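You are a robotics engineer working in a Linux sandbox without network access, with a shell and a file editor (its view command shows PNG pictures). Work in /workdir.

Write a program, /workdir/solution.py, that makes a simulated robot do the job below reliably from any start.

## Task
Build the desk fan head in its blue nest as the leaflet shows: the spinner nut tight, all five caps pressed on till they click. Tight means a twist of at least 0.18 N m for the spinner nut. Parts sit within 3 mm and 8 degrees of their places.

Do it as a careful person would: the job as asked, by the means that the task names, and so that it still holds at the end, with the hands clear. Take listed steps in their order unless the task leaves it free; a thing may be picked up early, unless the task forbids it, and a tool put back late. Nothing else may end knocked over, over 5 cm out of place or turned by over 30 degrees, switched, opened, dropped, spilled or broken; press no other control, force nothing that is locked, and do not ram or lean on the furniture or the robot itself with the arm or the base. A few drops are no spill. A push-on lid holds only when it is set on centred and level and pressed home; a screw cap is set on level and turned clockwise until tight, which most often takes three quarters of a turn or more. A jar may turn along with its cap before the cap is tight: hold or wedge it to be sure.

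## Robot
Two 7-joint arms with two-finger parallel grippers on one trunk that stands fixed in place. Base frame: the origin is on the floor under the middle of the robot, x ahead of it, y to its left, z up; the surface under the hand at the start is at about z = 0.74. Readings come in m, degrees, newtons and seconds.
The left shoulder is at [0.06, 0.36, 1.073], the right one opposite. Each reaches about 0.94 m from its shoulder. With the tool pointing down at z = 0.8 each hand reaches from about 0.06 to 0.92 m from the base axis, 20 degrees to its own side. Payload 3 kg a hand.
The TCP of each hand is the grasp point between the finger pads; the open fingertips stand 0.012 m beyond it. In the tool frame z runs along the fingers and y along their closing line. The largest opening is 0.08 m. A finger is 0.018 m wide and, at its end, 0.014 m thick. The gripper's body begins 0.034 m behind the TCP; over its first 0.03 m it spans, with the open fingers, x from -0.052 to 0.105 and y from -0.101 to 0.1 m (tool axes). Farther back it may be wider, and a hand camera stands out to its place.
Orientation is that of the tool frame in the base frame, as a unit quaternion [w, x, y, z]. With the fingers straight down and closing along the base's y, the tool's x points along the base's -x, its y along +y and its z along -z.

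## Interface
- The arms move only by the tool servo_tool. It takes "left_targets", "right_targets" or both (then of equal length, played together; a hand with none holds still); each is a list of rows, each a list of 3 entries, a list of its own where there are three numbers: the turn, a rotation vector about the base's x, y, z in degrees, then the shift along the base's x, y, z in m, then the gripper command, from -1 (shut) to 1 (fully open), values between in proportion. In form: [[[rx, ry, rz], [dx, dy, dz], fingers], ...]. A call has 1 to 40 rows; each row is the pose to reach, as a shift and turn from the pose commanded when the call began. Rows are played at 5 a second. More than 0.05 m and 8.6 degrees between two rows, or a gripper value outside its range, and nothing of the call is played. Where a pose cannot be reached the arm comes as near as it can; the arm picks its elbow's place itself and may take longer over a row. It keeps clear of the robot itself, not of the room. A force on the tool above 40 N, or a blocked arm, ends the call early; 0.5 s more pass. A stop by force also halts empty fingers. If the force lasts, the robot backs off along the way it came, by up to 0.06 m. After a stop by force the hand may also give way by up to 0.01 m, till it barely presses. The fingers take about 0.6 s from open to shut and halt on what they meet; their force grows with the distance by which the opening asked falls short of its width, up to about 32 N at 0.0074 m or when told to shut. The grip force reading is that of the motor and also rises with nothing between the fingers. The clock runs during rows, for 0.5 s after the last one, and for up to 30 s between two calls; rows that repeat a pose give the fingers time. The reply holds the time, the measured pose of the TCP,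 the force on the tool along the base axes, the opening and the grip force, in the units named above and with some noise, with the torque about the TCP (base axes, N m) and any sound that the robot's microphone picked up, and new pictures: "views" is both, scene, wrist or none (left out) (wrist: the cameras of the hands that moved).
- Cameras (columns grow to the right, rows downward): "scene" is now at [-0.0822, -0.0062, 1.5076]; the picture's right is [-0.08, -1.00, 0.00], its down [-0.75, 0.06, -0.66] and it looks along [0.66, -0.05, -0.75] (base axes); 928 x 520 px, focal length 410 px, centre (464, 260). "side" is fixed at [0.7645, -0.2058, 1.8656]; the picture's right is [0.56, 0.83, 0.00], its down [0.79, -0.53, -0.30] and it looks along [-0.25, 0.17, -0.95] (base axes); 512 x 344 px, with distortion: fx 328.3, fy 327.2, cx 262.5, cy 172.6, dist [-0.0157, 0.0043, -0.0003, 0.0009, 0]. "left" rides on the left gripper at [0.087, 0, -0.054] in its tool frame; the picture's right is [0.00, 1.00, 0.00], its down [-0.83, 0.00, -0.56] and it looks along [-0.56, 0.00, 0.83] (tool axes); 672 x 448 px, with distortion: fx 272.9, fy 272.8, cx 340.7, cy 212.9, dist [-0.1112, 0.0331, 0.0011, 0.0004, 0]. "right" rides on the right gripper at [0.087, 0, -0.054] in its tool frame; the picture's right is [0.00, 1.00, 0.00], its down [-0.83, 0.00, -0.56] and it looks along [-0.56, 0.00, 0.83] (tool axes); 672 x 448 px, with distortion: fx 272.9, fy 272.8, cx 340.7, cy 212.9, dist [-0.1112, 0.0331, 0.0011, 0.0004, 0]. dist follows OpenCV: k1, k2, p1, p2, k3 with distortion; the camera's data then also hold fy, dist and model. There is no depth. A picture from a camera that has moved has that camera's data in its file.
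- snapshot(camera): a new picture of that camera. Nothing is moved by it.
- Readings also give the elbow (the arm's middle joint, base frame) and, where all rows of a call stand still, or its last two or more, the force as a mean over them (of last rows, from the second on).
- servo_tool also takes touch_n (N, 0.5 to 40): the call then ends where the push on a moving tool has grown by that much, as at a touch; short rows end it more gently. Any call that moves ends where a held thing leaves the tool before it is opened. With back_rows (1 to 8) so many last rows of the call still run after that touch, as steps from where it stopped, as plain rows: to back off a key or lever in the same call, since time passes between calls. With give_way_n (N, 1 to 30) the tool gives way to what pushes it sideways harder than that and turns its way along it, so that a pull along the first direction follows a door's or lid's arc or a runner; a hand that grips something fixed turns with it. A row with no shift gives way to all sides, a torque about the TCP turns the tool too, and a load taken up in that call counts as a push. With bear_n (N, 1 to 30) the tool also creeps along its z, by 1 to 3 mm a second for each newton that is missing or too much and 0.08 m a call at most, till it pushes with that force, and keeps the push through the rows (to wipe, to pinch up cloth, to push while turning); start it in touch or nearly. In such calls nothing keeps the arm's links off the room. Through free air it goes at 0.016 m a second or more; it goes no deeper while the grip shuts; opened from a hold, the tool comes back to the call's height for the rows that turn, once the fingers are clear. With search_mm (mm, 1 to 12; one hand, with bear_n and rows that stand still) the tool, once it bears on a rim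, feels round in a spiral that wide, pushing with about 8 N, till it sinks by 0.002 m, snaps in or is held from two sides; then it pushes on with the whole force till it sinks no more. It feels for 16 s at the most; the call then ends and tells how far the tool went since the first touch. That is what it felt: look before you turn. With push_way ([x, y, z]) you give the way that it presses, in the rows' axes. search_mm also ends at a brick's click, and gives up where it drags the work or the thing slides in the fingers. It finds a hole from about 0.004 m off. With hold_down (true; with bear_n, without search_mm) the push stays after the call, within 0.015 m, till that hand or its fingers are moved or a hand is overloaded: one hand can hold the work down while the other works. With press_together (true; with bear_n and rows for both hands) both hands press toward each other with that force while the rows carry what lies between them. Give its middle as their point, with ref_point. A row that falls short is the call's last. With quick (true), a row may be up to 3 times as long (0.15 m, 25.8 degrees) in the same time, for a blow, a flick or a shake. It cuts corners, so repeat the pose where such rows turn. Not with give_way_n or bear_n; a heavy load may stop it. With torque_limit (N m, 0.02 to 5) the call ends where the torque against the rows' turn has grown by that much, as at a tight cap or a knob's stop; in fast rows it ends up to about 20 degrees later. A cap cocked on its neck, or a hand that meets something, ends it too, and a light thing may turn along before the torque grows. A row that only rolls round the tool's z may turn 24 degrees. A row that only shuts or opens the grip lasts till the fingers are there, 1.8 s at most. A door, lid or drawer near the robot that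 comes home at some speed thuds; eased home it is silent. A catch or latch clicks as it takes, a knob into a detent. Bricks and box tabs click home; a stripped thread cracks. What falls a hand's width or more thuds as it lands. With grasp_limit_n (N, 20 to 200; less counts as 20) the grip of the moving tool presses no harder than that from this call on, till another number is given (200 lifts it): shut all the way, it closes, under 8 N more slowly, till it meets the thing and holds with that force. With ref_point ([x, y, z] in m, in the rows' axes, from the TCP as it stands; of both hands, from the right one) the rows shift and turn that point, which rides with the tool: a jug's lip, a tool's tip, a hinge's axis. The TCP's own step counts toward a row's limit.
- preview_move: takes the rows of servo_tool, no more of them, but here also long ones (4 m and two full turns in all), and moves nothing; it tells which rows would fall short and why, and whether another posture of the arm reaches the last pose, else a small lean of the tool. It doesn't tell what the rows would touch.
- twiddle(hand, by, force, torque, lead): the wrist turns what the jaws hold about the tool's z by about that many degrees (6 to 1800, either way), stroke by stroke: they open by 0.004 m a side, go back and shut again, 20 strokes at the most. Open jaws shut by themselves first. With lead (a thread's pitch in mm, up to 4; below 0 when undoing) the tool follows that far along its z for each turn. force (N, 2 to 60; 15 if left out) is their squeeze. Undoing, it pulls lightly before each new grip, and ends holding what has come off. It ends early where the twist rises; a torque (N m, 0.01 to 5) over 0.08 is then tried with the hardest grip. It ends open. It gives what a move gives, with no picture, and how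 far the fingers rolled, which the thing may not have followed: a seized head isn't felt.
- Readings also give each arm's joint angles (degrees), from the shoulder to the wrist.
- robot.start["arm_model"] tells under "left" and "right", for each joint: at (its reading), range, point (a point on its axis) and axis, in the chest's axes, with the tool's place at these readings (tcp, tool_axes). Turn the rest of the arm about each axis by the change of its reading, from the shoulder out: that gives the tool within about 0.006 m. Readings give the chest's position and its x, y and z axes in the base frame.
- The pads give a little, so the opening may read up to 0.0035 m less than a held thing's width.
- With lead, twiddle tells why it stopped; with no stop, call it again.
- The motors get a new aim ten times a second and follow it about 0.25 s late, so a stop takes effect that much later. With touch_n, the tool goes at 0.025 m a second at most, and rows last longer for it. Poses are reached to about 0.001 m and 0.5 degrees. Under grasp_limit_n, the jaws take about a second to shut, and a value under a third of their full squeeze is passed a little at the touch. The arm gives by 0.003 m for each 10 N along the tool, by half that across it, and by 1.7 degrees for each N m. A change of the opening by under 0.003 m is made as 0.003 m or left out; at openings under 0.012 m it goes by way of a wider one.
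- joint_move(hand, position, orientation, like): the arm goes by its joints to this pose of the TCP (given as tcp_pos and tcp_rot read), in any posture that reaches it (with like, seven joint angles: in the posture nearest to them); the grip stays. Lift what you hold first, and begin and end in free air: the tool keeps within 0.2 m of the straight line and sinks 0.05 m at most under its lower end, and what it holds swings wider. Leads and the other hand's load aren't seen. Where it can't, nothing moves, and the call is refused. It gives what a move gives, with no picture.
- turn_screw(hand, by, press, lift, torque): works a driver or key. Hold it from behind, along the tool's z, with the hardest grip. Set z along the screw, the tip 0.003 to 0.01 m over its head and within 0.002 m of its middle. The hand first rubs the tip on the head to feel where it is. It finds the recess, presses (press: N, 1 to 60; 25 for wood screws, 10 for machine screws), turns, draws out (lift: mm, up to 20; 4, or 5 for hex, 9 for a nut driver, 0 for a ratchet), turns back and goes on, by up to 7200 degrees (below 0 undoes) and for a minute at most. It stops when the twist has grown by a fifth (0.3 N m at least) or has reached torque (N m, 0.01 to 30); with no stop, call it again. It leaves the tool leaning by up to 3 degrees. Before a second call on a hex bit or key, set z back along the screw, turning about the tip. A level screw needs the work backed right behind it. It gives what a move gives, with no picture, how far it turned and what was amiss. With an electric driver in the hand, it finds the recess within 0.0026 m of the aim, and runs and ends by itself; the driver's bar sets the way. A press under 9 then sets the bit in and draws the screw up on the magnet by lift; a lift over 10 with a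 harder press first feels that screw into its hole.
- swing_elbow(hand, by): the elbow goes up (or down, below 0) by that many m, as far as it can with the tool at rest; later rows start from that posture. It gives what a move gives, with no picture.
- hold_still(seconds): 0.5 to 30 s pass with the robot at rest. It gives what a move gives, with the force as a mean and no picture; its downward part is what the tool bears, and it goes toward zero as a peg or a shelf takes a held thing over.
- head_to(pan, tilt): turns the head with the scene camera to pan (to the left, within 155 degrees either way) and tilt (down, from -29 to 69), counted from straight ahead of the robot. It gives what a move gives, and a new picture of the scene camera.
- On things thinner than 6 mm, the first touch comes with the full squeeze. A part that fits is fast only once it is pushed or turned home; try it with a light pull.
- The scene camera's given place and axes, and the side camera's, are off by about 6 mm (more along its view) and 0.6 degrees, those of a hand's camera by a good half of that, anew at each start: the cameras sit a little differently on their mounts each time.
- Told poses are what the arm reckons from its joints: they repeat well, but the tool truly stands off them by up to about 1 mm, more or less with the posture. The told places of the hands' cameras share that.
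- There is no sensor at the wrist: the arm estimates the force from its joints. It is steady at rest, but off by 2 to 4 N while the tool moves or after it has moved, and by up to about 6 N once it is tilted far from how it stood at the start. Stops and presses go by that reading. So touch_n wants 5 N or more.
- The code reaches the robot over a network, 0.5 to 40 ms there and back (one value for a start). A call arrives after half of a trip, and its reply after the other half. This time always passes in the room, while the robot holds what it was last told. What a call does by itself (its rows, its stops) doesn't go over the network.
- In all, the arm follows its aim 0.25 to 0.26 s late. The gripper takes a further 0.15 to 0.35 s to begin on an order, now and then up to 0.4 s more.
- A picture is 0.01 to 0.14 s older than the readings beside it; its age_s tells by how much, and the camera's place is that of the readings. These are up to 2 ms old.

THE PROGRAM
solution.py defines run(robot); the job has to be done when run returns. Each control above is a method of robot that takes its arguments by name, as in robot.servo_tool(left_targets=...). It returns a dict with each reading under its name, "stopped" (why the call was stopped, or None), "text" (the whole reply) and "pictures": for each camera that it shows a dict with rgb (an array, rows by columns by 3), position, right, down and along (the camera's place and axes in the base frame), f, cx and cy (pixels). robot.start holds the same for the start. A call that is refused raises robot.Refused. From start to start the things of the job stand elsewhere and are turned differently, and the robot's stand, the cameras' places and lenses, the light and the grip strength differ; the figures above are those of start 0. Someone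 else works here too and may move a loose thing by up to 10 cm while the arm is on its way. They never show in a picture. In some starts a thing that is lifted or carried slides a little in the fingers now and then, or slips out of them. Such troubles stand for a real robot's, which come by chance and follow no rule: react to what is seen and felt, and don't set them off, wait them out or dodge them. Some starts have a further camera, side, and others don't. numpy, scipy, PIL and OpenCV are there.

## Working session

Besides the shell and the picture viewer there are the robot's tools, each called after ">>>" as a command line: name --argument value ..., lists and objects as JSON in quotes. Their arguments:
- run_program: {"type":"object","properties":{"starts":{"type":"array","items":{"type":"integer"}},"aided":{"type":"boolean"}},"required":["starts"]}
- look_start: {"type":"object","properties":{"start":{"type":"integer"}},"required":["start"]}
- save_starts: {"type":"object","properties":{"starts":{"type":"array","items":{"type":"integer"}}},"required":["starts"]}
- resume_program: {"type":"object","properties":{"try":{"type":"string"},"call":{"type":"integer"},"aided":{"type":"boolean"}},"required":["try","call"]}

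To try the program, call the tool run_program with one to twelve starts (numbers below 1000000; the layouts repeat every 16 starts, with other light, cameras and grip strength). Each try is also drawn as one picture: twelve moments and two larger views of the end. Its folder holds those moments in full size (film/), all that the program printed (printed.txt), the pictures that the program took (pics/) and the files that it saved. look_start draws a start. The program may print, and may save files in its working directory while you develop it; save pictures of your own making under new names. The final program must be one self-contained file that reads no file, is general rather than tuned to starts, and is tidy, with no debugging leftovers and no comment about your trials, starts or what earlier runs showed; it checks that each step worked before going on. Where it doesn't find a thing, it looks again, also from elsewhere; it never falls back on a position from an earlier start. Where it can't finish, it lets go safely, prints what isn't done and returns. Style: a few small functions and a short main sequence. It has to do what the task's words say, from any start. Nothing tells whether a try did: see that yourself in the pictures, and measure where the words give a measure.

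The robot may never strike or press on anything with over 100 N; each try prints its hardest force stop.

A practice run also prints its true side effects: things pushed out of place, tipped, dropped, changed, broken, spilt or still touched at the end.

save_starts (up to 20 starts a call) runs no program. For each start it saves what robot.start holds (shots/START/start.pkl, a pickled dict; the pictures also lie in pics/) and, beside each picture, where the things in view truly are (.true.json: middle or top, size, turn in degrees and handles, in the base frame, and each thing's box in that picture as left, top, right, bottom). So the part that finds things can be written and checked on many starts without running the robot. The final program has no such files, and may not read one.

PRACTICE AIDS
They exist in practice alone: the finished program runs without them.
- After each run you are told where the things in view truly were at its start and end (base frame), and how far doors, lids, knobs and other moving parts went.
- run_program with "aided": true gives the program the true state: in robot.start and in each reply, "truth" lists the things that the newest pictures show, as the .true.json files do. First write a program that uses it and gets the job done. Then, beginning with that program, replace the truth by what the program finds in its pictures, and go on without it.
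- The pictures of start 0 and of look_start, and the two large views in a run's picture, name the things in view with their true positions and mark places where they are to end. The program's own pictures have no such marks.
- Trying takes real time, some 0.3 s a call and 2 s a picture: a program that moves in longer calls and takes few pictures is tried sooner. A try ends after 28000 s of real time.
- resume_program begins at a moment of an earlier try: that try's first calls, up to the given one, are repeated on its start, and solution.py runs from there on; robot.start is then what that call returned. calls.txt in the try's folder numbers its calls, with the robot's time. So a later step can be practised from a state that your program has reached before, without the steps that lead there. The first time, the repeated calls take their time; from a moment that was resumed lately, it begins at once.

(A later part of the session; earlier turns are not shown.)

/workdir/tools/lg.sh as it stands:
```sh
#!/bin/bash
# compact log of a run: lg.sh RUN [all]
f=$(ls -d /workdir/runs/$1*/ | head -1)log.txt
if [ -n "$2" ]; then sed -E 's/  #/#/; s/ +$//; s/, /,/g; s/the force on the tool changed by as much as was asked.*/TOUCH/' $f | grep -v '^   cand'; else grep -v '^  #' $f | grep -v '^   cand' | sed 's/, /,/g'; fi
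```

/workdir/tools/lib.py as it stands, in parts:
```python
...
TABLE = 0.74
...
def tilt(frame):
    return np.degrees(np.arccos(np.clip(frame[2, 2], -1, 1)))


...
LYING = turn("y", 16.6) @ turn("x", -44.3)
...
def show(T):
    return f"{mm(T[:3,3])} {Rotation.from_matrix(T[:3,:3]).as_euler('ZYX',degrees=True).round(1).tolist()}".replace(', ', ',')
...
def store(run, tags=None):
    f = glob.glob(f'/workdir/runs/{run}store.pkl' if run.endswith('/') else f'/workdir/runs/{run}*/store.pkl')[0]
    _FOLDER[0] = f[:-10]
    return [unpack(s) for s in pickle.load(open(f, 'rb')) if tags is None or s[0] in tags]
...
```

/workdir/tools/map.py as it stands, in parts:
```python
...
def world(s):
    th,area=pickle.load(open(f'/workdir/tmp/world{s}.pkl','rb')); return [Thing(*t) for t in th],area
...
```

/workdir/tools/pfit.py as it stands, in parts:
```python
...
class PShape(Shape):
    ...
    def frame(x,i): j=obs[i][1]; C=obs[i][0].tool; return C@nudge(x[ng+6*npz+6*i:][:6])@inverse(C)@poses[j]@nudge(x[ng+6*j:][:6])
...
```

View /workdir/runs/029_start0/film.png

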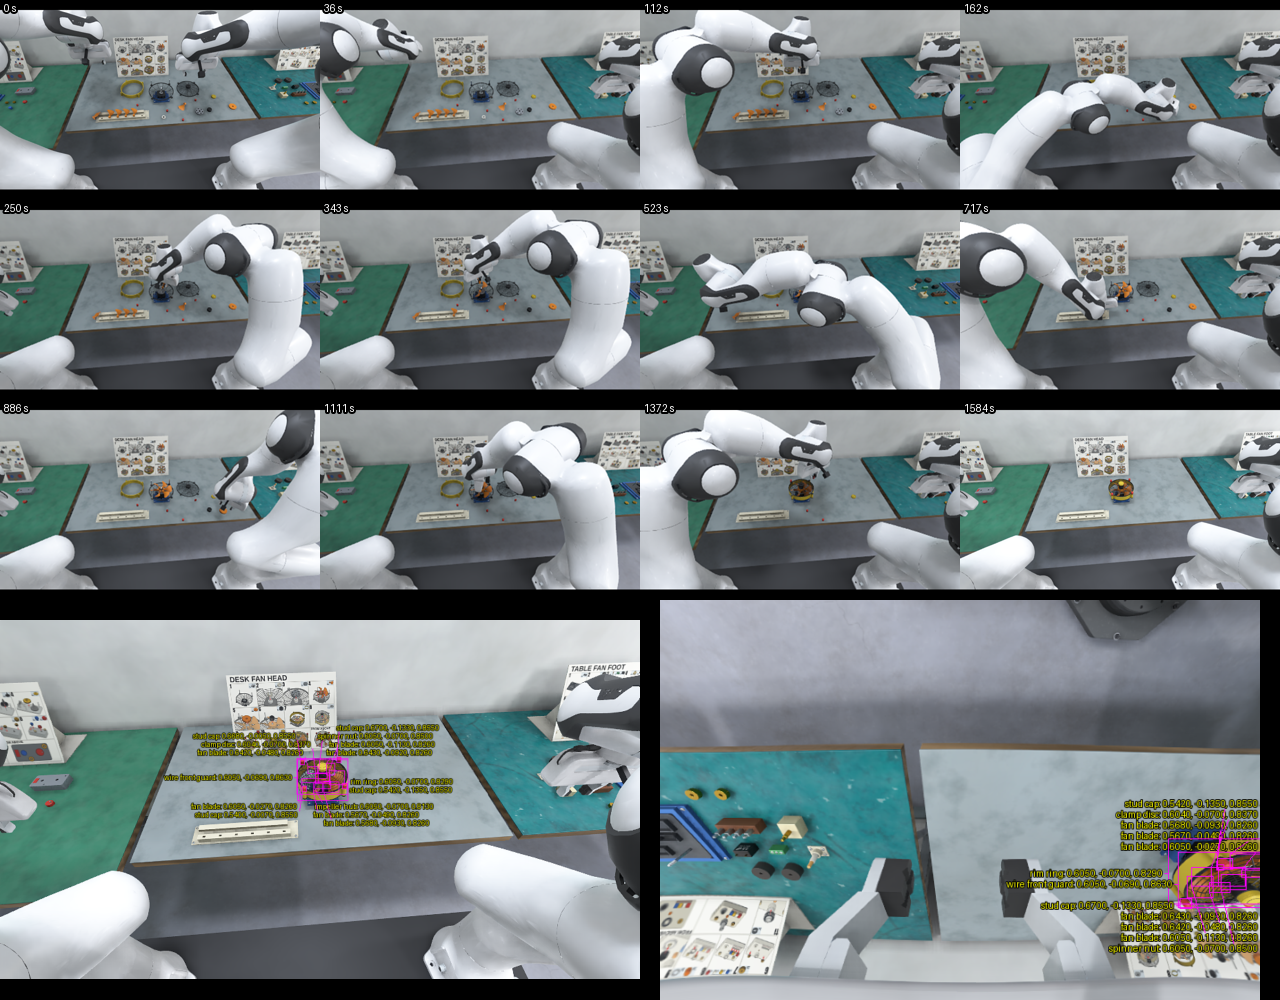

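```bash
cd /workdir && tools/lg.sh 029_start3 | grep -v '^survey' | awk '/--- call/{c=$3;next} {print (/^TAKE/? c" ":"") $0}' | grep -v 'near\|  load.*w 11.1' | cut -c1-150 | sed -n '3,170p'
```

```text
39 TAKE spacer right 0.9 setting_grips back [445.2,-475.2,754.1] [165.0,-8.0,180.0]
  see spacer [-0.5,-0.2,-0.0] [-0.0,-0.0,0.0] 0.0 0.0 3
FAILED the spacer is not where it was
74 TAKE spacer right 1.3 setting_grips back [411.2,-511.8,754.0] [-150.0,-8.0,-180.0]
  see spacer [-1.2,0.6,-0.0] [-0.0,-0.0,0.0] 0.79 0.8 3
  shut 0.3 22.9 24.0 [-0.2,-0.0,-0.3] [-0.1,0.1,-0.0]
  load spacer [0.4,0.0,0.3] [0.0,1.0,-0.0] 0.56 w 22.9
  load spacer [0.2,0.1,-0.4] [-0.0,-1.6,0.0] 0.8 w 22.9
  base back [-0.4,0.9,-1.2] [-0.0,-0.1,-0.0] 0.84 3 0.2
  sink -1.3 [-0.2,-0.2]
  seated spacer [-0.8,0.1,0.5] [-0.0,0.9,0.1] 0.79 True
108 TAKE hub right 1.0 setting_grips back [470.4,-392.1,755.7] [165.0,-8.0,-180.0]
  see hub [-1.1,0.1,0.4] [-0.0,-0.0,0.0] 0.87 0.87 3
  shut -0.0 51.8 52.6 [0.0,0.2,0.0] [-0.1,-0.0,0.0]
  load hub [-0.0,-0.0,-0.3] [-0.0,0.0,0.1] 0.89 w 51.8
  load hub [-0.2,-0.1,0.2] [0.0,0.0,-0.1] 0.87 w 51.8
  base back [-0.3,0.5,0.1] [0.0,0.0,0.0] 0.8 3 0.3
  sink 0.1 [0.2,-0.1]
  seated hub [-0.4,0.3,0.7] [0.1,0.3,0.1] 0.84 True
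144 TAKE blade right 1.0 root_grips hub [457.2,115.0,779.1] [180.0,-1.3,-178.2]
  see blade [-0.2,1.0,-0.0] [-0.0,0.6,-0.4] 0.75 0.82 3
  shut -0.1 11.1 11.7 [-0.2,-0.5,0.0] [-0.1,-0.0,0.2]
  base hub [-0.0,-0.1,-0.3] [0.1,0.0,0.1] 0.84 3 0.2
  sink 0.5 [-0.1,0.4]
  seated blade [0.3,-0.0,0.3] [-0.3,1.1,-0.6] 0.7 True
181 TAKE blade right 0.9 root_grips hub [457.0,66.1,779.2] [179.9,-1.8,-178.1]
  see blade [-0.1,0.1,0.0] [-0.1,-0.3,0.0] 0.8 0.84 3
  shut 0.0 11.1 11.7 [0.3,-0.4,-0.1] [0.1,-0.1,0.1]
  base hub [0.6,0.8,-0.2] [-0.0,-0.1,0.0] 0.82 3 0.1
  sink 1.2 [-0.2,-0.1]
  seated blade [0.5,0.3,0.3] [0.3,1.5,0.6] 0.72 True
217 TAKE blade left 0.3 <lambda> rack [651.2,234.8,754.2] [-121.5,0.0,-180.0]
  see blade [0.6,-0.1,1.3] [0.1,0.2,-0.8] 0.72 0.73 3
  shut -0.4 11.5 11.7 [0.1,-0.1,-9.4] [-0.2,0.1,-0.1]
  load blade [-0.8,0.2,0.2] [-0.4,4.0,0.5] 0.53 w 11.5
  load blade [-0.0,-0.1,-0.0] [-0.4,0.2,0.3] 0.54 w 11.5
  load blade [-0.2,-0.1,-0.1] [-0.4,0.8,-0.0] 0.75 w 11.5
  base rack [0.4,1.0,0.6] [0.1,-0.9,0.2] 0.83 3 0.6
  sink 7.0 [0.5,-0.7]
  searched -1.9 [-2.3,0.2]
  seated blade [0.8,0.7,0.8] [-0.5,2.3,0.1] 0.8 True
262 TAKE blade left 0.9 root_grips hub [457.9,15.6,779.4] [179.6,-1.3,179.7]
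  see blade [-0.6,-0.2,0.8] [0.2,0.3,-0.6] 0.85 0.86 3
  shut 0.1 11.1 11.7 [-0.3,-0.1,-0.1] [0.1,-0.2,-0.2]
  base hub [0.8,-0.7,0.1] [0.3,-0.1,-0.1] 0.9 3 0.2
  sink 0.7 [-0.0,0.1]
  seated blade [0.4,0.5,0.4] [1.3,1.5,0.8] 0.77 True
298 TAKE blade left 0.7 any_grips None [430.3,-83.9,757.0] [108.6,0.0,180.0]
  see blade [0.6,-0.8,0.4] [0.2,-0.2,-0.3] 0.77 0.8 3
  shut 0.3 11.8 22.8 [0.2,0.0,-0.3] [0.2,-0.0,-0.2]
PUT blade [602.0,169.6,761.5] [90.0,0.0,-162.0]
  short 0.1
331 TAKE blade right 0.3 <lambda> rack [594.0,175.6,754.2] [-86.6,0.0,180.0]
  see blade [0.8,0.5,0.1] [-0.4,-0.2,-0.6] 0.72 0.66 3
  shut 0.3 11.8 11.7 [0.2,-0.5,-9.8] [-0.1,0.0,0.2]
  load blade [10.3,-0.2,3.1] [-0.2,17.3,0.1] 0.55 w 11.8
  load blade [-0.6,0.4,0.1] [0.7,-0.7,-0.0] 0.59 w 11.8
FAILED the blade cannot be set in as it is held
PUT blade [552.9,180.5,763.1] [-150.0,0.0,-162.0]
  short -0.2
395 TAKE blade left 0.6 <lambda> rack [561.6,177.9,754.2] [-148.3,0.0,-180.0]
  see blade [0.3,0.4,1.3] [-0.2,-0.2,0.7] 0.72 0.72 3
FAILED the blade did not stand up
436 TAKE blade right 3.4 <lambda> rack [466.0,281.6,754.2] [36.4,0.0,180.0]
  see blade [0.1,-0.7,0.3] [-0.1,0.3,-0.2] 0.72 0.65 3
  shut 0.4 11.1 11.7 [0.5,-0.4,-9.6] [-0.3,-0.1,-0.2]
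  base rack [-0.0,1.1,0.6] [0.1,-0.9,0.1] 0.79 3 2.3
  sink 6.4 [-0.2,0.0]
  searched -0.6 [-2.0,-0.5]
  seated blade [0.8,0.3,0.9] [-0.2,2.4,0.0] 0.71 True
479 TAKE blade right 2.1 root_grips hub [457.5,15.5,779.3] [179.9,-1.5,179.9]
  see blade [-0.6,-0.1,0.4] [-0.1,0.5,-0.6] 0.76 0.84 3
  shut -0.4 11.1 11.7 [0.0,0.1,0.4] [-0.1,-0.1,-0.2]
  base hub [-1.2,0.4,0.1] [1.8,0.0,0.1] 0.72 3 1.4
  sink 1.0 [0.5,0.1]
  seated blade [0.4,-0.1,0.1] [-1.0,1.5,0.8] 0.78 True
516 TAKE blade left 0.0 any_grips None [572.5,203.5,755.6] [154.6,0.0,-180.0]
  see blade [-0.2,-0.5,-0.8] [-0.7,-0.6,-1.3] 0.77 0.74 3
  shut 0.1 11.5 22.6 [0.0,0.1,-0.1] [0.3,0.0,-0.1]
PUT blade [585.9,225.6,783.6] [139.9,-28.4,-159.4]
  short 0.1
550 TAKE blade left 0.0 any_grips None [593.3,228.5,755.6] [160.0,0.0,180.0]
  see blade [0.2,-0.0,-0.4] [-0.7,-0.5,-0.4] 0.77 0.74 3
  shut 0.5 11.5 22.5 [-0.5,-0.1,-0.4] [-0.1,0.1,-0.1]
PUT blade [586.4,240.2,783.4] [139.9,-28.4,-159.4]
  short -0.4
583 TAKE blade left 0.0 any_grips None [577.7,234.3,755.5] [167.5,0.0,180.0]
  see blade [0.5,-0.2,-0.3] [-0.6,-0.5,-0.9] 0.75 0.73 3
  shut -0.1 11.5 22.6 [-0.3,-0.1,0.1] [0.0,0.0,-0.0]
PUT blade [585.9,255.3,783.1] [139.9,-28.4,-159.4]
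  short -0.3
616 TAKE blade left 0.0 any_grips None [582.4,250.9,754.6] [173.9,0.0,-180.0]
  see blade [0.4,0.2,-0.8] [-0.7,-0.6,-0.2] 0.75 0.72 3
  shut -0.5 11.8 22.5 [0.3,-0.2,0.5] [-0.2,0.2,-0.2]
PUT blade [587.6,268.4,780.6] [139.9,-28.4,-159.4]
  short -0.7
649 TAKE blade left 0.0 any_grips None [578.5,266.5,755.6] [170.3,0.0,180.0]
  see blade [0.0,0.0,-0.6] [-0.6,-0.4,-0.4] 0.75 0.72 3
  shut -0.2 11.5 22.5 [-0.3,-0.1,0.2] [0.2,0.1,0.1]
PUT blade [570.8,285.2,783.1] [139.9,-28.4,-159.4]
  short 0.1
682 TAKE blade left 0.0 any_grips None [562.0,283.3,755.8] [161.6,0.0,180.0]
  see blade [0.1,0.1,-0.2] [-0.6,-0.4,-0.7] 0.74 0.72 3
  shut 0.1 12.2 22.5 [-0.2,0.0,-0.1] [-0.3,-0.1,-0.1]
PUT blade [571.2,300.6,783.4] [139.9,-28.4,-159.4]
  short -0.0
715 TAKE blade left 0.0 any_grips None [574.8,299.5,755.0] [-168.4,0.0,-180.0]
  see blade [0.2,-0.0,-0.5] [-0.7,-0.5,-0.5] 0.76 0.72 3
  shut -0.3 11.5 22.5 [0.1,-0.0,0.3] [0.2,0.1,-0.1]
PUT blade [572.9,313.3,780.8] [139.9,-28.4,-159.4]
  short -0.1
748 TAKE blade left 0.0 any_grips None [556.7,311.6,754.9] [165.7,0.0,180.0]
  see blade [0.2,0.6,-0.9] [-0.8,-0.7,-0.5] 0.77 0.73 3
  shut -0.4 11.5 22.5 [-0.3,-0.2,0.4] [-0.1,0.2,0.1]
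PUT blade [555.7,330.3,782.7] [139.9,-28.4,-159.4]
  short -0.3
FAILED no blade gets onto the fan
804 TAKE blade left 0.2 any_grips None [546.3,324.3,755.4] [5.4,0.0,180.0]
  see blade [-0.9,-0.2,-0.9] [-0.5,-0.5,2.1] 0.75 0.76 3
  shut -0.1 11.5 22.4 [0.2,0.3,0.0] [-0.2,-0.1,-0.1]
PUT blade [561.9,328.6,783.2] [19.9,28.4,159.4]
  short -0.6
FAILED the blade is not where it was put
859 TAKE blade left 0.1 any_grips None [563.0,321.5,754.3] [-135.3,0.0,180.0]
  see blade [0.7,0.3,-1.4] [-0.2,-0.1,0.8] 0.77 0.73 3
  shut -0.1 11.5 22.6 [0.0,-0.1,0.1] [0.2,0.3,0.0]
PUT blade [570.7,330.5,783.4] [139.9,-28.4,-159.4]
  short -0.1
891 TAKE blade left 0.2 any_grips None [566.6,327.1,754.8] [164.8,0.0,180.0]
  see blade [0.3,0.2,-0.5] [-0.7,-0.6,-0.9] 0.76 0.72 3
  shut -0.2 11.8 22.5 [-0.2,0.2,0.2] [0.1,-0.1,-0.1]
PUT blade [573.3,313.4,780.8] [139.9,-28.4,-159.4]
  short -0.1
924 TAKE blade left 0.4 any_grips None [563.7,309.8,755.2] [160.3,-12.0,180.0]
  see blade [0.2,0.2,-0.7] [-0.5,-0.5,-0.7] 0.77 0.73 3
  shut -0.3 11.5 22.5 [-0.0,-0.2,0.2] [-0.1,0.0,-0.1]
PUT blade [567.4,330.8,775.4] [139.9,-28.4,-159.4]
  short 0.1
957 TAKE blade left 0.1 any_grips None [561.9,325.4,755.4] [169.4,0.0,180.0]
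  see blade [0.2,0.2,-0.8] [-0.7,-0.5,-0.5] 0.77 0.73 3
  shut 0.3 11.5 22.5 [0.0,-0.1,-0.4] [0.0,-0.0,0.1]
PUT blade [618.4,358.2,781.3] [139.9,-28.4,-159.4]
  short 0.1
990 TAKE blade left 0.3 any_grips None [607.2,354.4,755.6] [-176.1,12.0,180.0]
  see blade [0.3,0.2,-0.4] [-0.8,-0.6,-0.8] 0.71 0.64 3
  shut -0.3 11.5 22.5 [-0.1,0.4,0.2] [0.1,-0.1,0.1]
PUT blade [560.0,374.8,789.4] [139.9,-28.4,-159.4]
  short -0.3
1023 TAKE blade left 0.4 any_grips None [552.7,376.5,755.2] [148.3,12.0,180.0]
  see blade [0.3,-0.0,-0.0] [-0.9,-0.2,-0.8] 0.71 0.64 3
  shut 0.4 11.5 22.5 [0.0,0.1,-0.4] [0.1,-0.1,0.1]
PUT blade [531.8,372.5,787.2] [139.9,-28.4,-159.4]
  short 0.2
1056 TAKE blade left 0.3 any_grips None [519.2,369.9,755.2] [163.8,-12.0,-180.0]
  see blade [0.3,-0.1,-0.2] [-0.2,-0.3,-0.8] 0.76 0.74 3
  shut -0.2 11.5 22.5 [-0.0,0.2,0.2] [-0.3,0.1,0.0]
PUT blade [555.4,388.9,773.4] [139.9,-28.4,-159.4]
  short 0.2
1089 TAKE blade left 0.5 any_grips None [549.4,387.9,756.0] [7.4,12.0,180.0]
  see blade [-0.5,0.0,0.2] [-0.5,-0.4,0.1] 0.74 0.69 3
  shut 0.1 11.5 22.4 [0.1,-0.3,-0.1] [0.1,0.0,0.1]
PUT blade [578.1,372.8,773.9] [19.9,28.4,159.4]
  short -0.2
FAILED no blade gets onto the fan
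cpu 226 calls 1125 t 1915
```

```bash
cd /workdir/tools && python3 - <<'E'
from map import *
n=np.array([0,-.64,.77])
for s in range(16):
    th,_=world(s); out=[]; up=st=0
    for t in th:
        if t.kind!='blade': continue
        e=Rotation.from_matrix(t.frame[:3,:3]).as_euler('ZYX',degrees=True)
        if tilt(t.frame)<10: up+=1
        elif t.frame[2,:3]@LYING[2,:3]>np.cos(np.radians(8)) and t.frame[2,3]<TABLE+.013: st+=1
        else: out.append((int(e[1]),int(e[2]),int((t.frame[2,3]-TABLE)*1e3)))
    print(s,'up',up,'std',st,out)
for e in store('029_start3',['see'])[-8:-5]: print(show(e[3]))
E
```

```text
0 up 4 std 1 [(-8, -79, 5)]
1 up 1 std 4 [(0, -79, 5)]
2 up 2 std 3 [(-5, -74, 7)]
3 up 2 std 4 []
4 up 1 std 3 [(-4, -72, 6), (5, -63, 11)]
5 up 1 std 5 []
6 up 2 std 2 [(-3, -66, 11), (10, -11, 11)]
7 up 1 std 4 [(-2, -79, 3)]
8 up 1 std 4 [(6, -64, 14)]
9 up 1 std 3 [(1, -63, 7), (18, -34, 10)]
10 up 3 std 3 []
11 up 2 std 3 [(-12, -64, 9)]
12 up 1 std 4 [(0, -41, 9)]
13 up 3 std 3 []
14 up 3 std 2 [(-8, -76, 5)]
15 up 0 std 5 [(0, -81, 6)]
[558.9,321.4,753.8] [44.8,5.1,135.7]
[563.8,330.0,753.7] [-15.1,4.9,135.8]
[563.9,312.2,753.5] [-19.7,4.8,135.9]
```

```bash
cd /workdir; cat build.sh; wc -l src/*; cat src/00_head* src/10_* src/20_* src/30_* src/40_*
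```

```text
#!/bin/bash
# ./build.sh exp/dev.py : development build ; ./build.sh : final build
cd /workdir
if [ -n "$1" ]; then cat src/*.py "$@" > solution.py; else cat src/*.py | grep -v '# dev$' > solution.py; fi
cat src/*.py > tools/lib.py
cat tools/offline_tail.py >> tools/lib.py
python3 -c "import ast;ast.parse(open('solution.py').read())"
python3 -m pyflakes solution.py 2>/dev/null | head
   22 src/00_head.py
   69 src/10_geometry.py
  121 src/20_arm.py
   46 src/30_view.py
  107 src/40_shapes.py
   85 src/50_fit.py
   56 src/52_search.py
   38 src/55_calibrate.py
  118 src/60_parts.py
  180 src/70_find.py
  143 src/74_grips.py
  160 src/76_plan.py
   30 src/78_bench.py
  149 src/80_move.py
  179 src/85_handle.py
   64 src/90_main.py
 1567 total
"""Builds the desk fan head in its nest. Lengths are in metres, angles in degrees, poses are 4 x 4 matrices."""
import copy
import itertools
from collections import namedtuple

import cv2
import numpy as np
from scipy.spatial import cKDTree
from scipy.spatial.transform import Rotation

MM = 0.001
TABLE = 0.74
TRAVEL = 0.99
TRIES = 6

# The parts in the leaflet's order, and how many there are of each.
COUNTS = {"back": 1, "spacer": 1, "hub": 1, "blade": 6, "disc": 1, "nut": 1, "ring": 1, "guard": 1, "stud cap": 4, "centre cap": 1}


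class Failed(Exception):
    """A step did not work out."""


# ---------------------------------------------------------------- geometry

def pose(place=(0, 0, 0), rotation=np.eye(3)):
    result = np.eye(4)
    result[:3, :3], result[:3, 3] = rotation, place
    return result


def poses(places, twists):
    """Many poses from their places and rotation vectors in degrees."""
    result = np.tile(np.eye(4), (len(places), 1, 1))
    result[:, :3, :3], result[:, :3, 3] = Rotation.from_rotvec(twists, degrees=True).as_matrix(), places
    return result


def shift(x=0.0, y=0.0, z=0.0):
    return pose((x, y, z))


def turn(axis, degrees):
    vector = np.eye(3)["xyz".index(axis)] if isinstance(axis, str) else unit(axis)
    return pose(rotation=Rotation.from_rotvec(vector * degrees, degrees=True).as_matrix())


def unit(vectors):
    return vectors / np.maximum(np.linalg.norm(vectors, axis=-1, keepdims=True), 1e-12)


def inverse(frame):
    return np.linalg.inv(frame)


def carry(frame, points):
    """Points taken along by a pose, or by each of many poses."""
    offset = frame[:3, 3] if frame.ndim == 2 else frame[:, None, :3, 3]
    return np.asarray(points) @ frame[..., :3, :3].swapaxes(-1, -2) + offset


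def difference(start, end):
    """The shift and the turn (a rotation vector) that lead from one pose to another."""
    return end[:3, 3] - start[:3, 3], Rotation.from_matrix(end[:3, :3] @ start[:3, :3].T).as_rotvec(degrees=True)


def apart(start, end):
    return tuple(np.linalg.norm(part) for part in difference(start, end))


def between(start, end, share):
    step, twist = difference(start, end)
    return pose(start[:3, 3] + step * share, Rotation.from_rotvec(twist * share, degrees=True).as_matrix() @ start[:3, :3])


def heading(frame):
    return np.degrees(np.arctan2(frame[1, 0], frame[0, 0]))


def tilt(frame):
    return np.degrees(np.arccos(np.clip(frame[2, 2], -1, 1)))


def wrap(degrees, period=360):
    return (degrees + period / 2) % period - period / 2


def downward(yaw=0.0, lean=0.0, roll=0.0):
    """The tool pointing down; at yaw 0 its camera is on the robot's side, and lean swings the fingers away from it."""
    return turn("z", yaw) @ turn("x", roll) @ turn("y", 180 - lean)


# ---------------------------------------------------------------- arms

class Kinematics:
    """Forward and inverse kinematics of one arm, for many poses at once."""
    REST = np.array([0, 25, 0, 100, 0, 60, -45.0])
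    STIFF = np.array([0.2, 0.1, 1.0, 0.0, 0.6, 0.1, 0.0])

    def __init__(self, model, chest):
        self.zero, self.limits = np.array(model["at"]), np.array(model["range"])
        self.limits = self.limits + [6, -6]
        self.limits[3] = 38, 160
        self.points = carry(chest, model["point"])
        self.axes = unit(np.array(model["axis"])) @ chest[:3, :3].T
        self.tool = chest @ pose(model["tcp"], Rotation.from_matrix(np.array(model["tool_axes"]).T).as_matrix())
        self.shoulder = self.points[0]

    def forward(self, joints):
        """Tool poses, and each joint's place and axis."""
        joints = np.atleast_2d(joints)
        rotation, offset = np.tile(np.eye(3), (len(joints), 1, 1)), np.zeros((len(joints), 3))
        places, axes = [], []
        for point, axis, angles in zip(self.points, self.axes, np.radians(joints - self.zero).T):
            places.append(rotation @ point + offset)
            axes.append(rotation @ axis)
            cross = np.cross(np.eye(3), axis)
            spin = np.eye(3) + np.sin(angles)[:, None, None] * cross + (1 - np.cos(angles))[:, None, None] * (cross @ cross)
            rotation = rotation @ spin
            offset = places[-1] - rotation @ point
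        tools = np.tile(np.eye(4), (len(joints), 1, 1))
        tools[:, :3, :3], tools[:, :3, 3] = rotation @ self.tool[:3, :3], rotation @ self.tool[:3, 3] + offset
        return tools, np.stack(places, 1), np.stack(axes, 1)

    def errors(self, tools, targets):
        twist = Rotation.from_matrix(targets[:, :3, :3] @ tools[:, :3, :3].transpose(0, 2, 1)).as_rotvec()
        return np.c_[targets[:, :3, 3] - tools[:, :3, 3], 0.2 * twist]

    def seeds(self, targets):
        joints = np.tile(self.REST, (len(targets), 1))
        way = targets[:, :3, 3] - 0.2 * targets[:, :3, 2] - self.shoulder
        joints[:, 0] = np.degrees(np.arctan2(way[:, 1], way[:, 0])) * self.axes[0, 2]
        tools, _, axes = self.forward(joints)
        twist = Rotation.from_matrix(targets[:, :3, :3] @ tools[:, :3, :3].transpose(0, 2, 1)).as_rotvec(degrees=True)
        joints[:, 6] += (twist * axes[:, 6]).sum(1)
        return joints

    def solve(self, targets, joints=None):
        """Joint angles for these tool poses, and whether each pose is reached."""
        targets = np.array(targets).reshape(-1, 4, 4)
        joints = self.seeds(targets) if joints is None else np.array(np.broadcast_to(joints, (len(targets), 7)))
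        for step in range(40):
            tools, places, axes = self.forward(joints)
            jacobian = np.concatenate([np.cross(axes, tools[:, None, :3, 3] - places), 0.2 * axes], 2).transpose(0, 2, 1)
            inside = np.minimum(joints - self.limits[:, 0], self.limits[:, 1] - joints)
            ease = 0.15 * self.STIFF * (self.REST - joints) + np.sign(self.limits.mean(1) - joints) * np.maximum(15 - inside, 0) * 0.4
            ease = np.radians(ease) * (step < 28)
            wanted = self.errors(tools, targets) - np.einsum("nij,nj->ni", jacobian, ease)
            gain = np.linalg.solve(jacobian @ jacobian.transpose(0, 2, 1) + 2e-4 * np.eye(6), wanted[..., None])
            change = np.degrees(ease + (jacobian * gain).sum(1))
            change *= 20 / np.maximum(np.abs(change).max(1, keepdims=True), 20)
            joints = np.clip(joints + change, *self.limits.T)
        return joints, np.linalg.norm(self.errors(self.forward(joints)[0], targets), axis=1) < 0.7 * MM

    def strain(self, joints):
        """How awkward postures are: 0 in the middle of the ranges, about 1 for each joint at its end."""
        inside = np.minimum(joints - self.limits[:, 0], self.limits[:, 1] - joints)
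        return (np.clip(1 - inside / 25, 0, 1) ** 2).sum(-1) + (np.abs(joints[..., [2, 4]]).sum(-1) / 150) ** 2


class Arm:
    """One arm with its gripper and camera. tool is the measured pose, aim the commanded one, load the part in the hand."""

    def __init__(self, robot, side):
        self.robot, self.side, self.fingers, self.load = robot, side, 1.0, None
        start = robot.start
        self.chain = Kinematics(start["arm_model"][side], pose(start["chest position"], np.array(start["chest axes"]).T))
        self.read(start)
        self.told_mount = inverse(self.tool) @ camera_pose(start["pictures"][side])
        self.mount, self.gains = self.told_mount, np.ones(3)

    def read(self, reply, aim=None):
        def get(name):
            return np.array(reply[f"{self.side}_{name}"])
        self.tool = pose(get("tcp_pos"), Rotation.from_quat(np.roll(get("tcp_rot"), -1)).as_matrix())
        self.joints, self.width, self.text = get("joint angles"), float(get("gripper_width")), reply["text"]
        self.aim = self.tool if aim is None or reply.get("stopped") else aim
        return not reply.get("stopped")

    def call(self, control, aim=None, **arguments):
        """Runs one of the robot's controls, which is to end at the aim; tells whether it got to its end without a stop."""
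        try:
            return self.read(control(**arguments), aim)
        except self.robot.Refused as refusal:
            raise Failed(f"the {self.side} arm refused a move: {refusal}") from refusal

    def play(self, tools, **options):
        rows = [[twist.tolist(), step.tolist(), self.fingers] for step, twist in (difference(self.aim, tool) for tool in tools)]
        return self.call(self.robot.servo_tool, None if "bear_n" in options else tools[-1], **{f"{self.side}_targets": rows}, **options)

    def line(self, target, speed=0.2, rest=0, **options):
        """Moves the tool along a straight line."""
        length, angle = apart(self.aim, target)
        count = int(np.clip(np.ceil(max(length * 5 / speed, angle / 8)), 1, 40 - rest))
        return self.play([between(self.aim, target, k / count) for k in range(1, count + 1)] + [target] * rest, **options)

    def swing(self, target, joints):
        """Goes by the joints, through free air."""
        quaternion = np.roll(Rotation.from_matrix(target[:3, :3]).as_quat(), 1)
        return self.call(self.robot.joint_move, target, hand=self.side, position=target[:3, 3].tolist(),
                         orientation=quaternion.tolist(), like=np.ravel(joints).tolist())

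    def open(self, width, rest=4):
        self.fingers = float(np.clip(width / 0.04 - 1, -1, 1))
        self.play([self.aim] * rest)

    def look(self):
        picture = self.robot.snapshot(camera=self.side)["pictures"][self.side]
        self.tool = camera_pose(picture) @ inverse(self.told_mount)
        view = View(picture, self.tool @ self.mount, self.tool, self.width)
        view.rgb *= self.gains
        return view

# ---------------------------------------------------------------- pictures

def camera_pose(picture):
    axes = np.array([picture["right"], picture["down"], picture["along"]]).T
    return pose(picture["position"], Rotation.from_matrix(axes).as_matrix())


class View:
    """A picture of a hand's camera with the poses of camera and tool; screens are the shapes that block its sight."""

    def __init__(self, picture, camera, tool, width):
        self.rgb = np.array(picture["rgb"], np.float32)
        self.camera, self.tool, self.width = camera, tool, width
        self.screens = [(finger_shape(width), tool)]
        self.focal = np.array([picture["f"], picture.get("fy", picture["f"])])
        self.centre = np.array([picture["cx"], picture["cy"]]) - 0.5
        self.lens = np.array(picture.get("dist", np.zeros(5)), float)

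    def project(self, points):
        local = (np.asarray(points) - self.camera[:3, 3]) @ self.camera[:3, :3]
        x, y = np.moveaxis(np.clip(local[..., :2] / np.maximum(local[..., 2:], 1e-3), -4, 4), -1, 0)
        k1, k2, p1, p2, k3 = self.lens
        r2 = x * x + y * y
        gain = 1 + r2 * (k1 + r2 * (k2 + r2 * k3))
        bent = [x * gain + 2 * p1 * x * y + p2 * (r2 + 2 * x * x), y * gain + p1 * (r2 + 2 * y * y) + 2 * p2 * x * y]
        return np.stack(bent, -1) * self.focal + self.centre

    def rays(self, pixels):
        scaled = ((np.asarray(pixels, float) - self.centre) / self.focal).reshape(-1, 1, 2)
        flat = cv2.undistortPointsIter(scaled, np.eye(3), self.lens, None, None, (3, 30, 1e-9)).reshape(-1, 2)
        return unit(np.c_[flat, np.ones(len(flat))]) @ self.camera[:3, :3].T

    def on_level(self, pixels, height):
        rays, eye = self.rays(pixels), self.camera[:3, 3]
        return eye + rays * (height - eye[2]) / np.minimum(rays[:, 2:], -1e-3)

    def inside(self, pixels, margin=0):
        return ((pixels >= margin) & (pixels <= np.array(self.rgb.shape[1::-1]) - 1 - margin)).all(-1)


def sample(image, pixels):
    """The image at these (rows, columns, 2) positions, interpolated."""
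    grid = np.asarray(pixels, np.float32)
    return cv2.remap(image, grid[..., 0], grid[..., 1], cv2.INTER_LINEAR, borderMode=cv2.BORDER_REPLICATE)


# ---------------------------------------------------------------- shapes

class Shape:
    """A triangle mesh with marks along its edges; lines are further edges drawn on it, as (start, end, normal)."""

    def __init__(self, pieces, lines=(), colour=None, spacing=1.5 * MM):
        self.pieces, self.colour = pieces, colour
        self.triangles = np.concatenate([vertices[faces] for vertices, faces in pieces]) if pieces else np.zeros((0, 3, 3))
        edges = [edges_of(*piece) for piece in pieces] + [np.array([[a, b, n, n]], float) for a, b, n in lines]
        edges = np.concatenate(edges)
        drawn = np.arange(len(edges)) >= len(edges) - len(lines)
        lengths = np.linalg.norm(edges[:, 1] - edges[:, 0], axis=1)
        counts = np.maximum(np.round(lengths / spacing), 1).astype(int)
        owner = np.repeat(np.arange(len(edges)), counts)
        share = (np.concatenate([np.arange(count) for count in counts]) + 0.5) / counts[owner]
        start, end, self.side_a, self.side_b = edges[owner].transpose(1, 0, 2)
        self.marks, self.tangents = start + (end - start) * share[:, None], unit(end - start)
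        self.weights = np.minimum(lengths / counts / spacing, 1)[owner]
        self.sharp = ((self.side_a * self.side_b).sum(1) < 0.8) | drawn[owner]

    def round_about(self, point):
        """The same shape, with less weight on the marks far from a point."""
        shape = copy.copy(self)
        shape.weights = self.weights / (1 + (np.linalg.norm(self.marks - point, axis=1) / (60 * MM)) ** 2) ** 2
        return shape

    def scatter(self, spacing):
        """Points spread evenly over the surface."""
        first, second, third = self.triangles.transpose(1, 0, 2)
        total = np.cumsum(np.linalg.norm(np.cross(second - first, third - first), axis=1) / 2)
        index = np.arange(int(total[-1] / spacing ** 2 * 8))
        owner = np.searchsorted(total, (index + 0.5) / len(index) * total[-1])
        depth, side = np.sqrt(index * 0.7548777 % 1)[:, None], (index * 0.5698403 % 1)[:, None]
        points = first[owner] * (1 - depth) + (second[owner] * (1 - side) + third[owner] * side) * depth
        cells = np.unique(np.floor(points / spacing), axis=0, return_inverse=True)[1].ravel()
        return np.stack([np.bincount(cells, axis) / np.bincount(cells) for axis in points.T], 1)

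    def depths(self, eye, rays):
        """How many of their own lengths the rays run before they meet the shape."""
        corners = self.triangles - eye
        normals = np.cross(corners[:, 1] - corners[:, 0], corners[:, 2] - corners[:, 0])
        offsets = (normals * corners[:, 0]).sum(1)
        corners, normals, offsets = corners[offsets < 0], normals[offsets < 0], offsets[offsets < 0]
        nearness = rays @ (normals / offsets[:, None]).T
        for k in range(3):
            nearness *= rays @ np.cross(corners[:, k], corners[:, k - 1]).T >= 0
        return 1 / nearness.max(1, initial=1e-9)

    def hides(self, eye, points):
        return self.depths(eye, points - eye) < 0.998

    def visible(self, eye):
        """The marks that show as edges from the eye, and which of them are on the outline."""
        facing_a, facing_b = (((eye - self.marks) * side).sum(1) > 0 for side in (self.side_a, self.side_b))
        outline = facing_a != facing_b
        chosen = np.flatnonzero(outline | (self.sharp & facing_a))
        lifted = self.marks[chosen] + unit(self.side_a + self.side_b)[chosen] * 0.1 * MM
        chosen = chosen[~self.hides(eye, lifted)]
        return chosen, outline[chosen]


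def edges_of(vertices, faces):
    """Rows of start, end and the two faces' normals for all edges of a closed mesh that are not flat."""
    corners = vertices[faces]
    normals = np.cross(corners[:, 1] - corners[:, 0], corners[:, 2] - corners[:, 0])
    owners = {(face[k - 1], face[k]): i for i, face in enumerate(faces.tolist()) for k in range(3)}
    a, b, first, second = np.array([(a, b, i, owners[b, a]) for (a, b), i in owners.items() if a < b and (b, a) in owners]).T
    edges = np.stack([vertices[a], vertices[b], unit(normals[first]), unit(normals[second])], 1)
    return edges[(edges[:, 2] * edges[:, 3]).sum(1) < 1 - 1e-7]


def loft(rings, closed=False):
    """A solid through rings of points that run anticlockwise round the way from the first ring to the last."""
    rings = np.asarray(rings, float)
    count, size = rings.shape[:2]
    index = np.arange(count * size).reshape(count, size)
    lower, upper = (index, np.roll(index, -1, 0)) if closed else (index[:-1], index[1:])
    faces = [np.stack([lower, np.roll(lower, -1, 1), np.roll(upper, -1, 1)], -1), np.stack([lower, np.roll(upper, -1, 1), upper], -1)]
    if not closed:
        strip = np.array([(k, k + 1, size - 1 - k) for k in range(size // 2 - (size % 2 == 0))]
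                         + [(k + 1, size - 2 - k, size - 1 - k) for k in range(size // 2 - 1)])
        faces += [index[0][strip[:, ::-1]], index[-1][strip]]
    return rings.reshape(-1, 3), np.concatenate([part.reshape(-1, 3) for part in faces])


def circle(radius, height, count, centre=(0, 0), phase=0.0):
    angles = np.radians(phase + np.arange(count) * 360 / count)
    return np.c_[centre[0] + radius * np.cos(angles), centre[1] + radius * np.sin(angles), np.full(count, height)]


def lathe(profile, count=32, centre=(0, 0), hollow=False, phase=0.0):
    """A turned solid from (radius, height) pairs in mm, rising on the outside and, if hollow, falling on the inside."""
    return loft([circle(radius, height, count, centre, phase) * MM for radius, height in profile], hollow)


def block(xs, ys, zs):
    """A box between these limits in mm."""
    (x0, x1), (y0, y1) = sorted(xs), sorted(ys)
    return loft(np.array([[(x0, y0, z), (x1, y0, z), (x1, y1, z), (x0, y1, z)] for z in sorted(zs)]) * MM)


def drawn_loop(corners):
    """Lines round a level polygon whose corners are given in mm."""
    corners = np.asarray(corners, float) * MM
    return [(a, b, (0, 0, 1)) for a, b in zip(corners, np.roll(corners, -1, 0))]
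```

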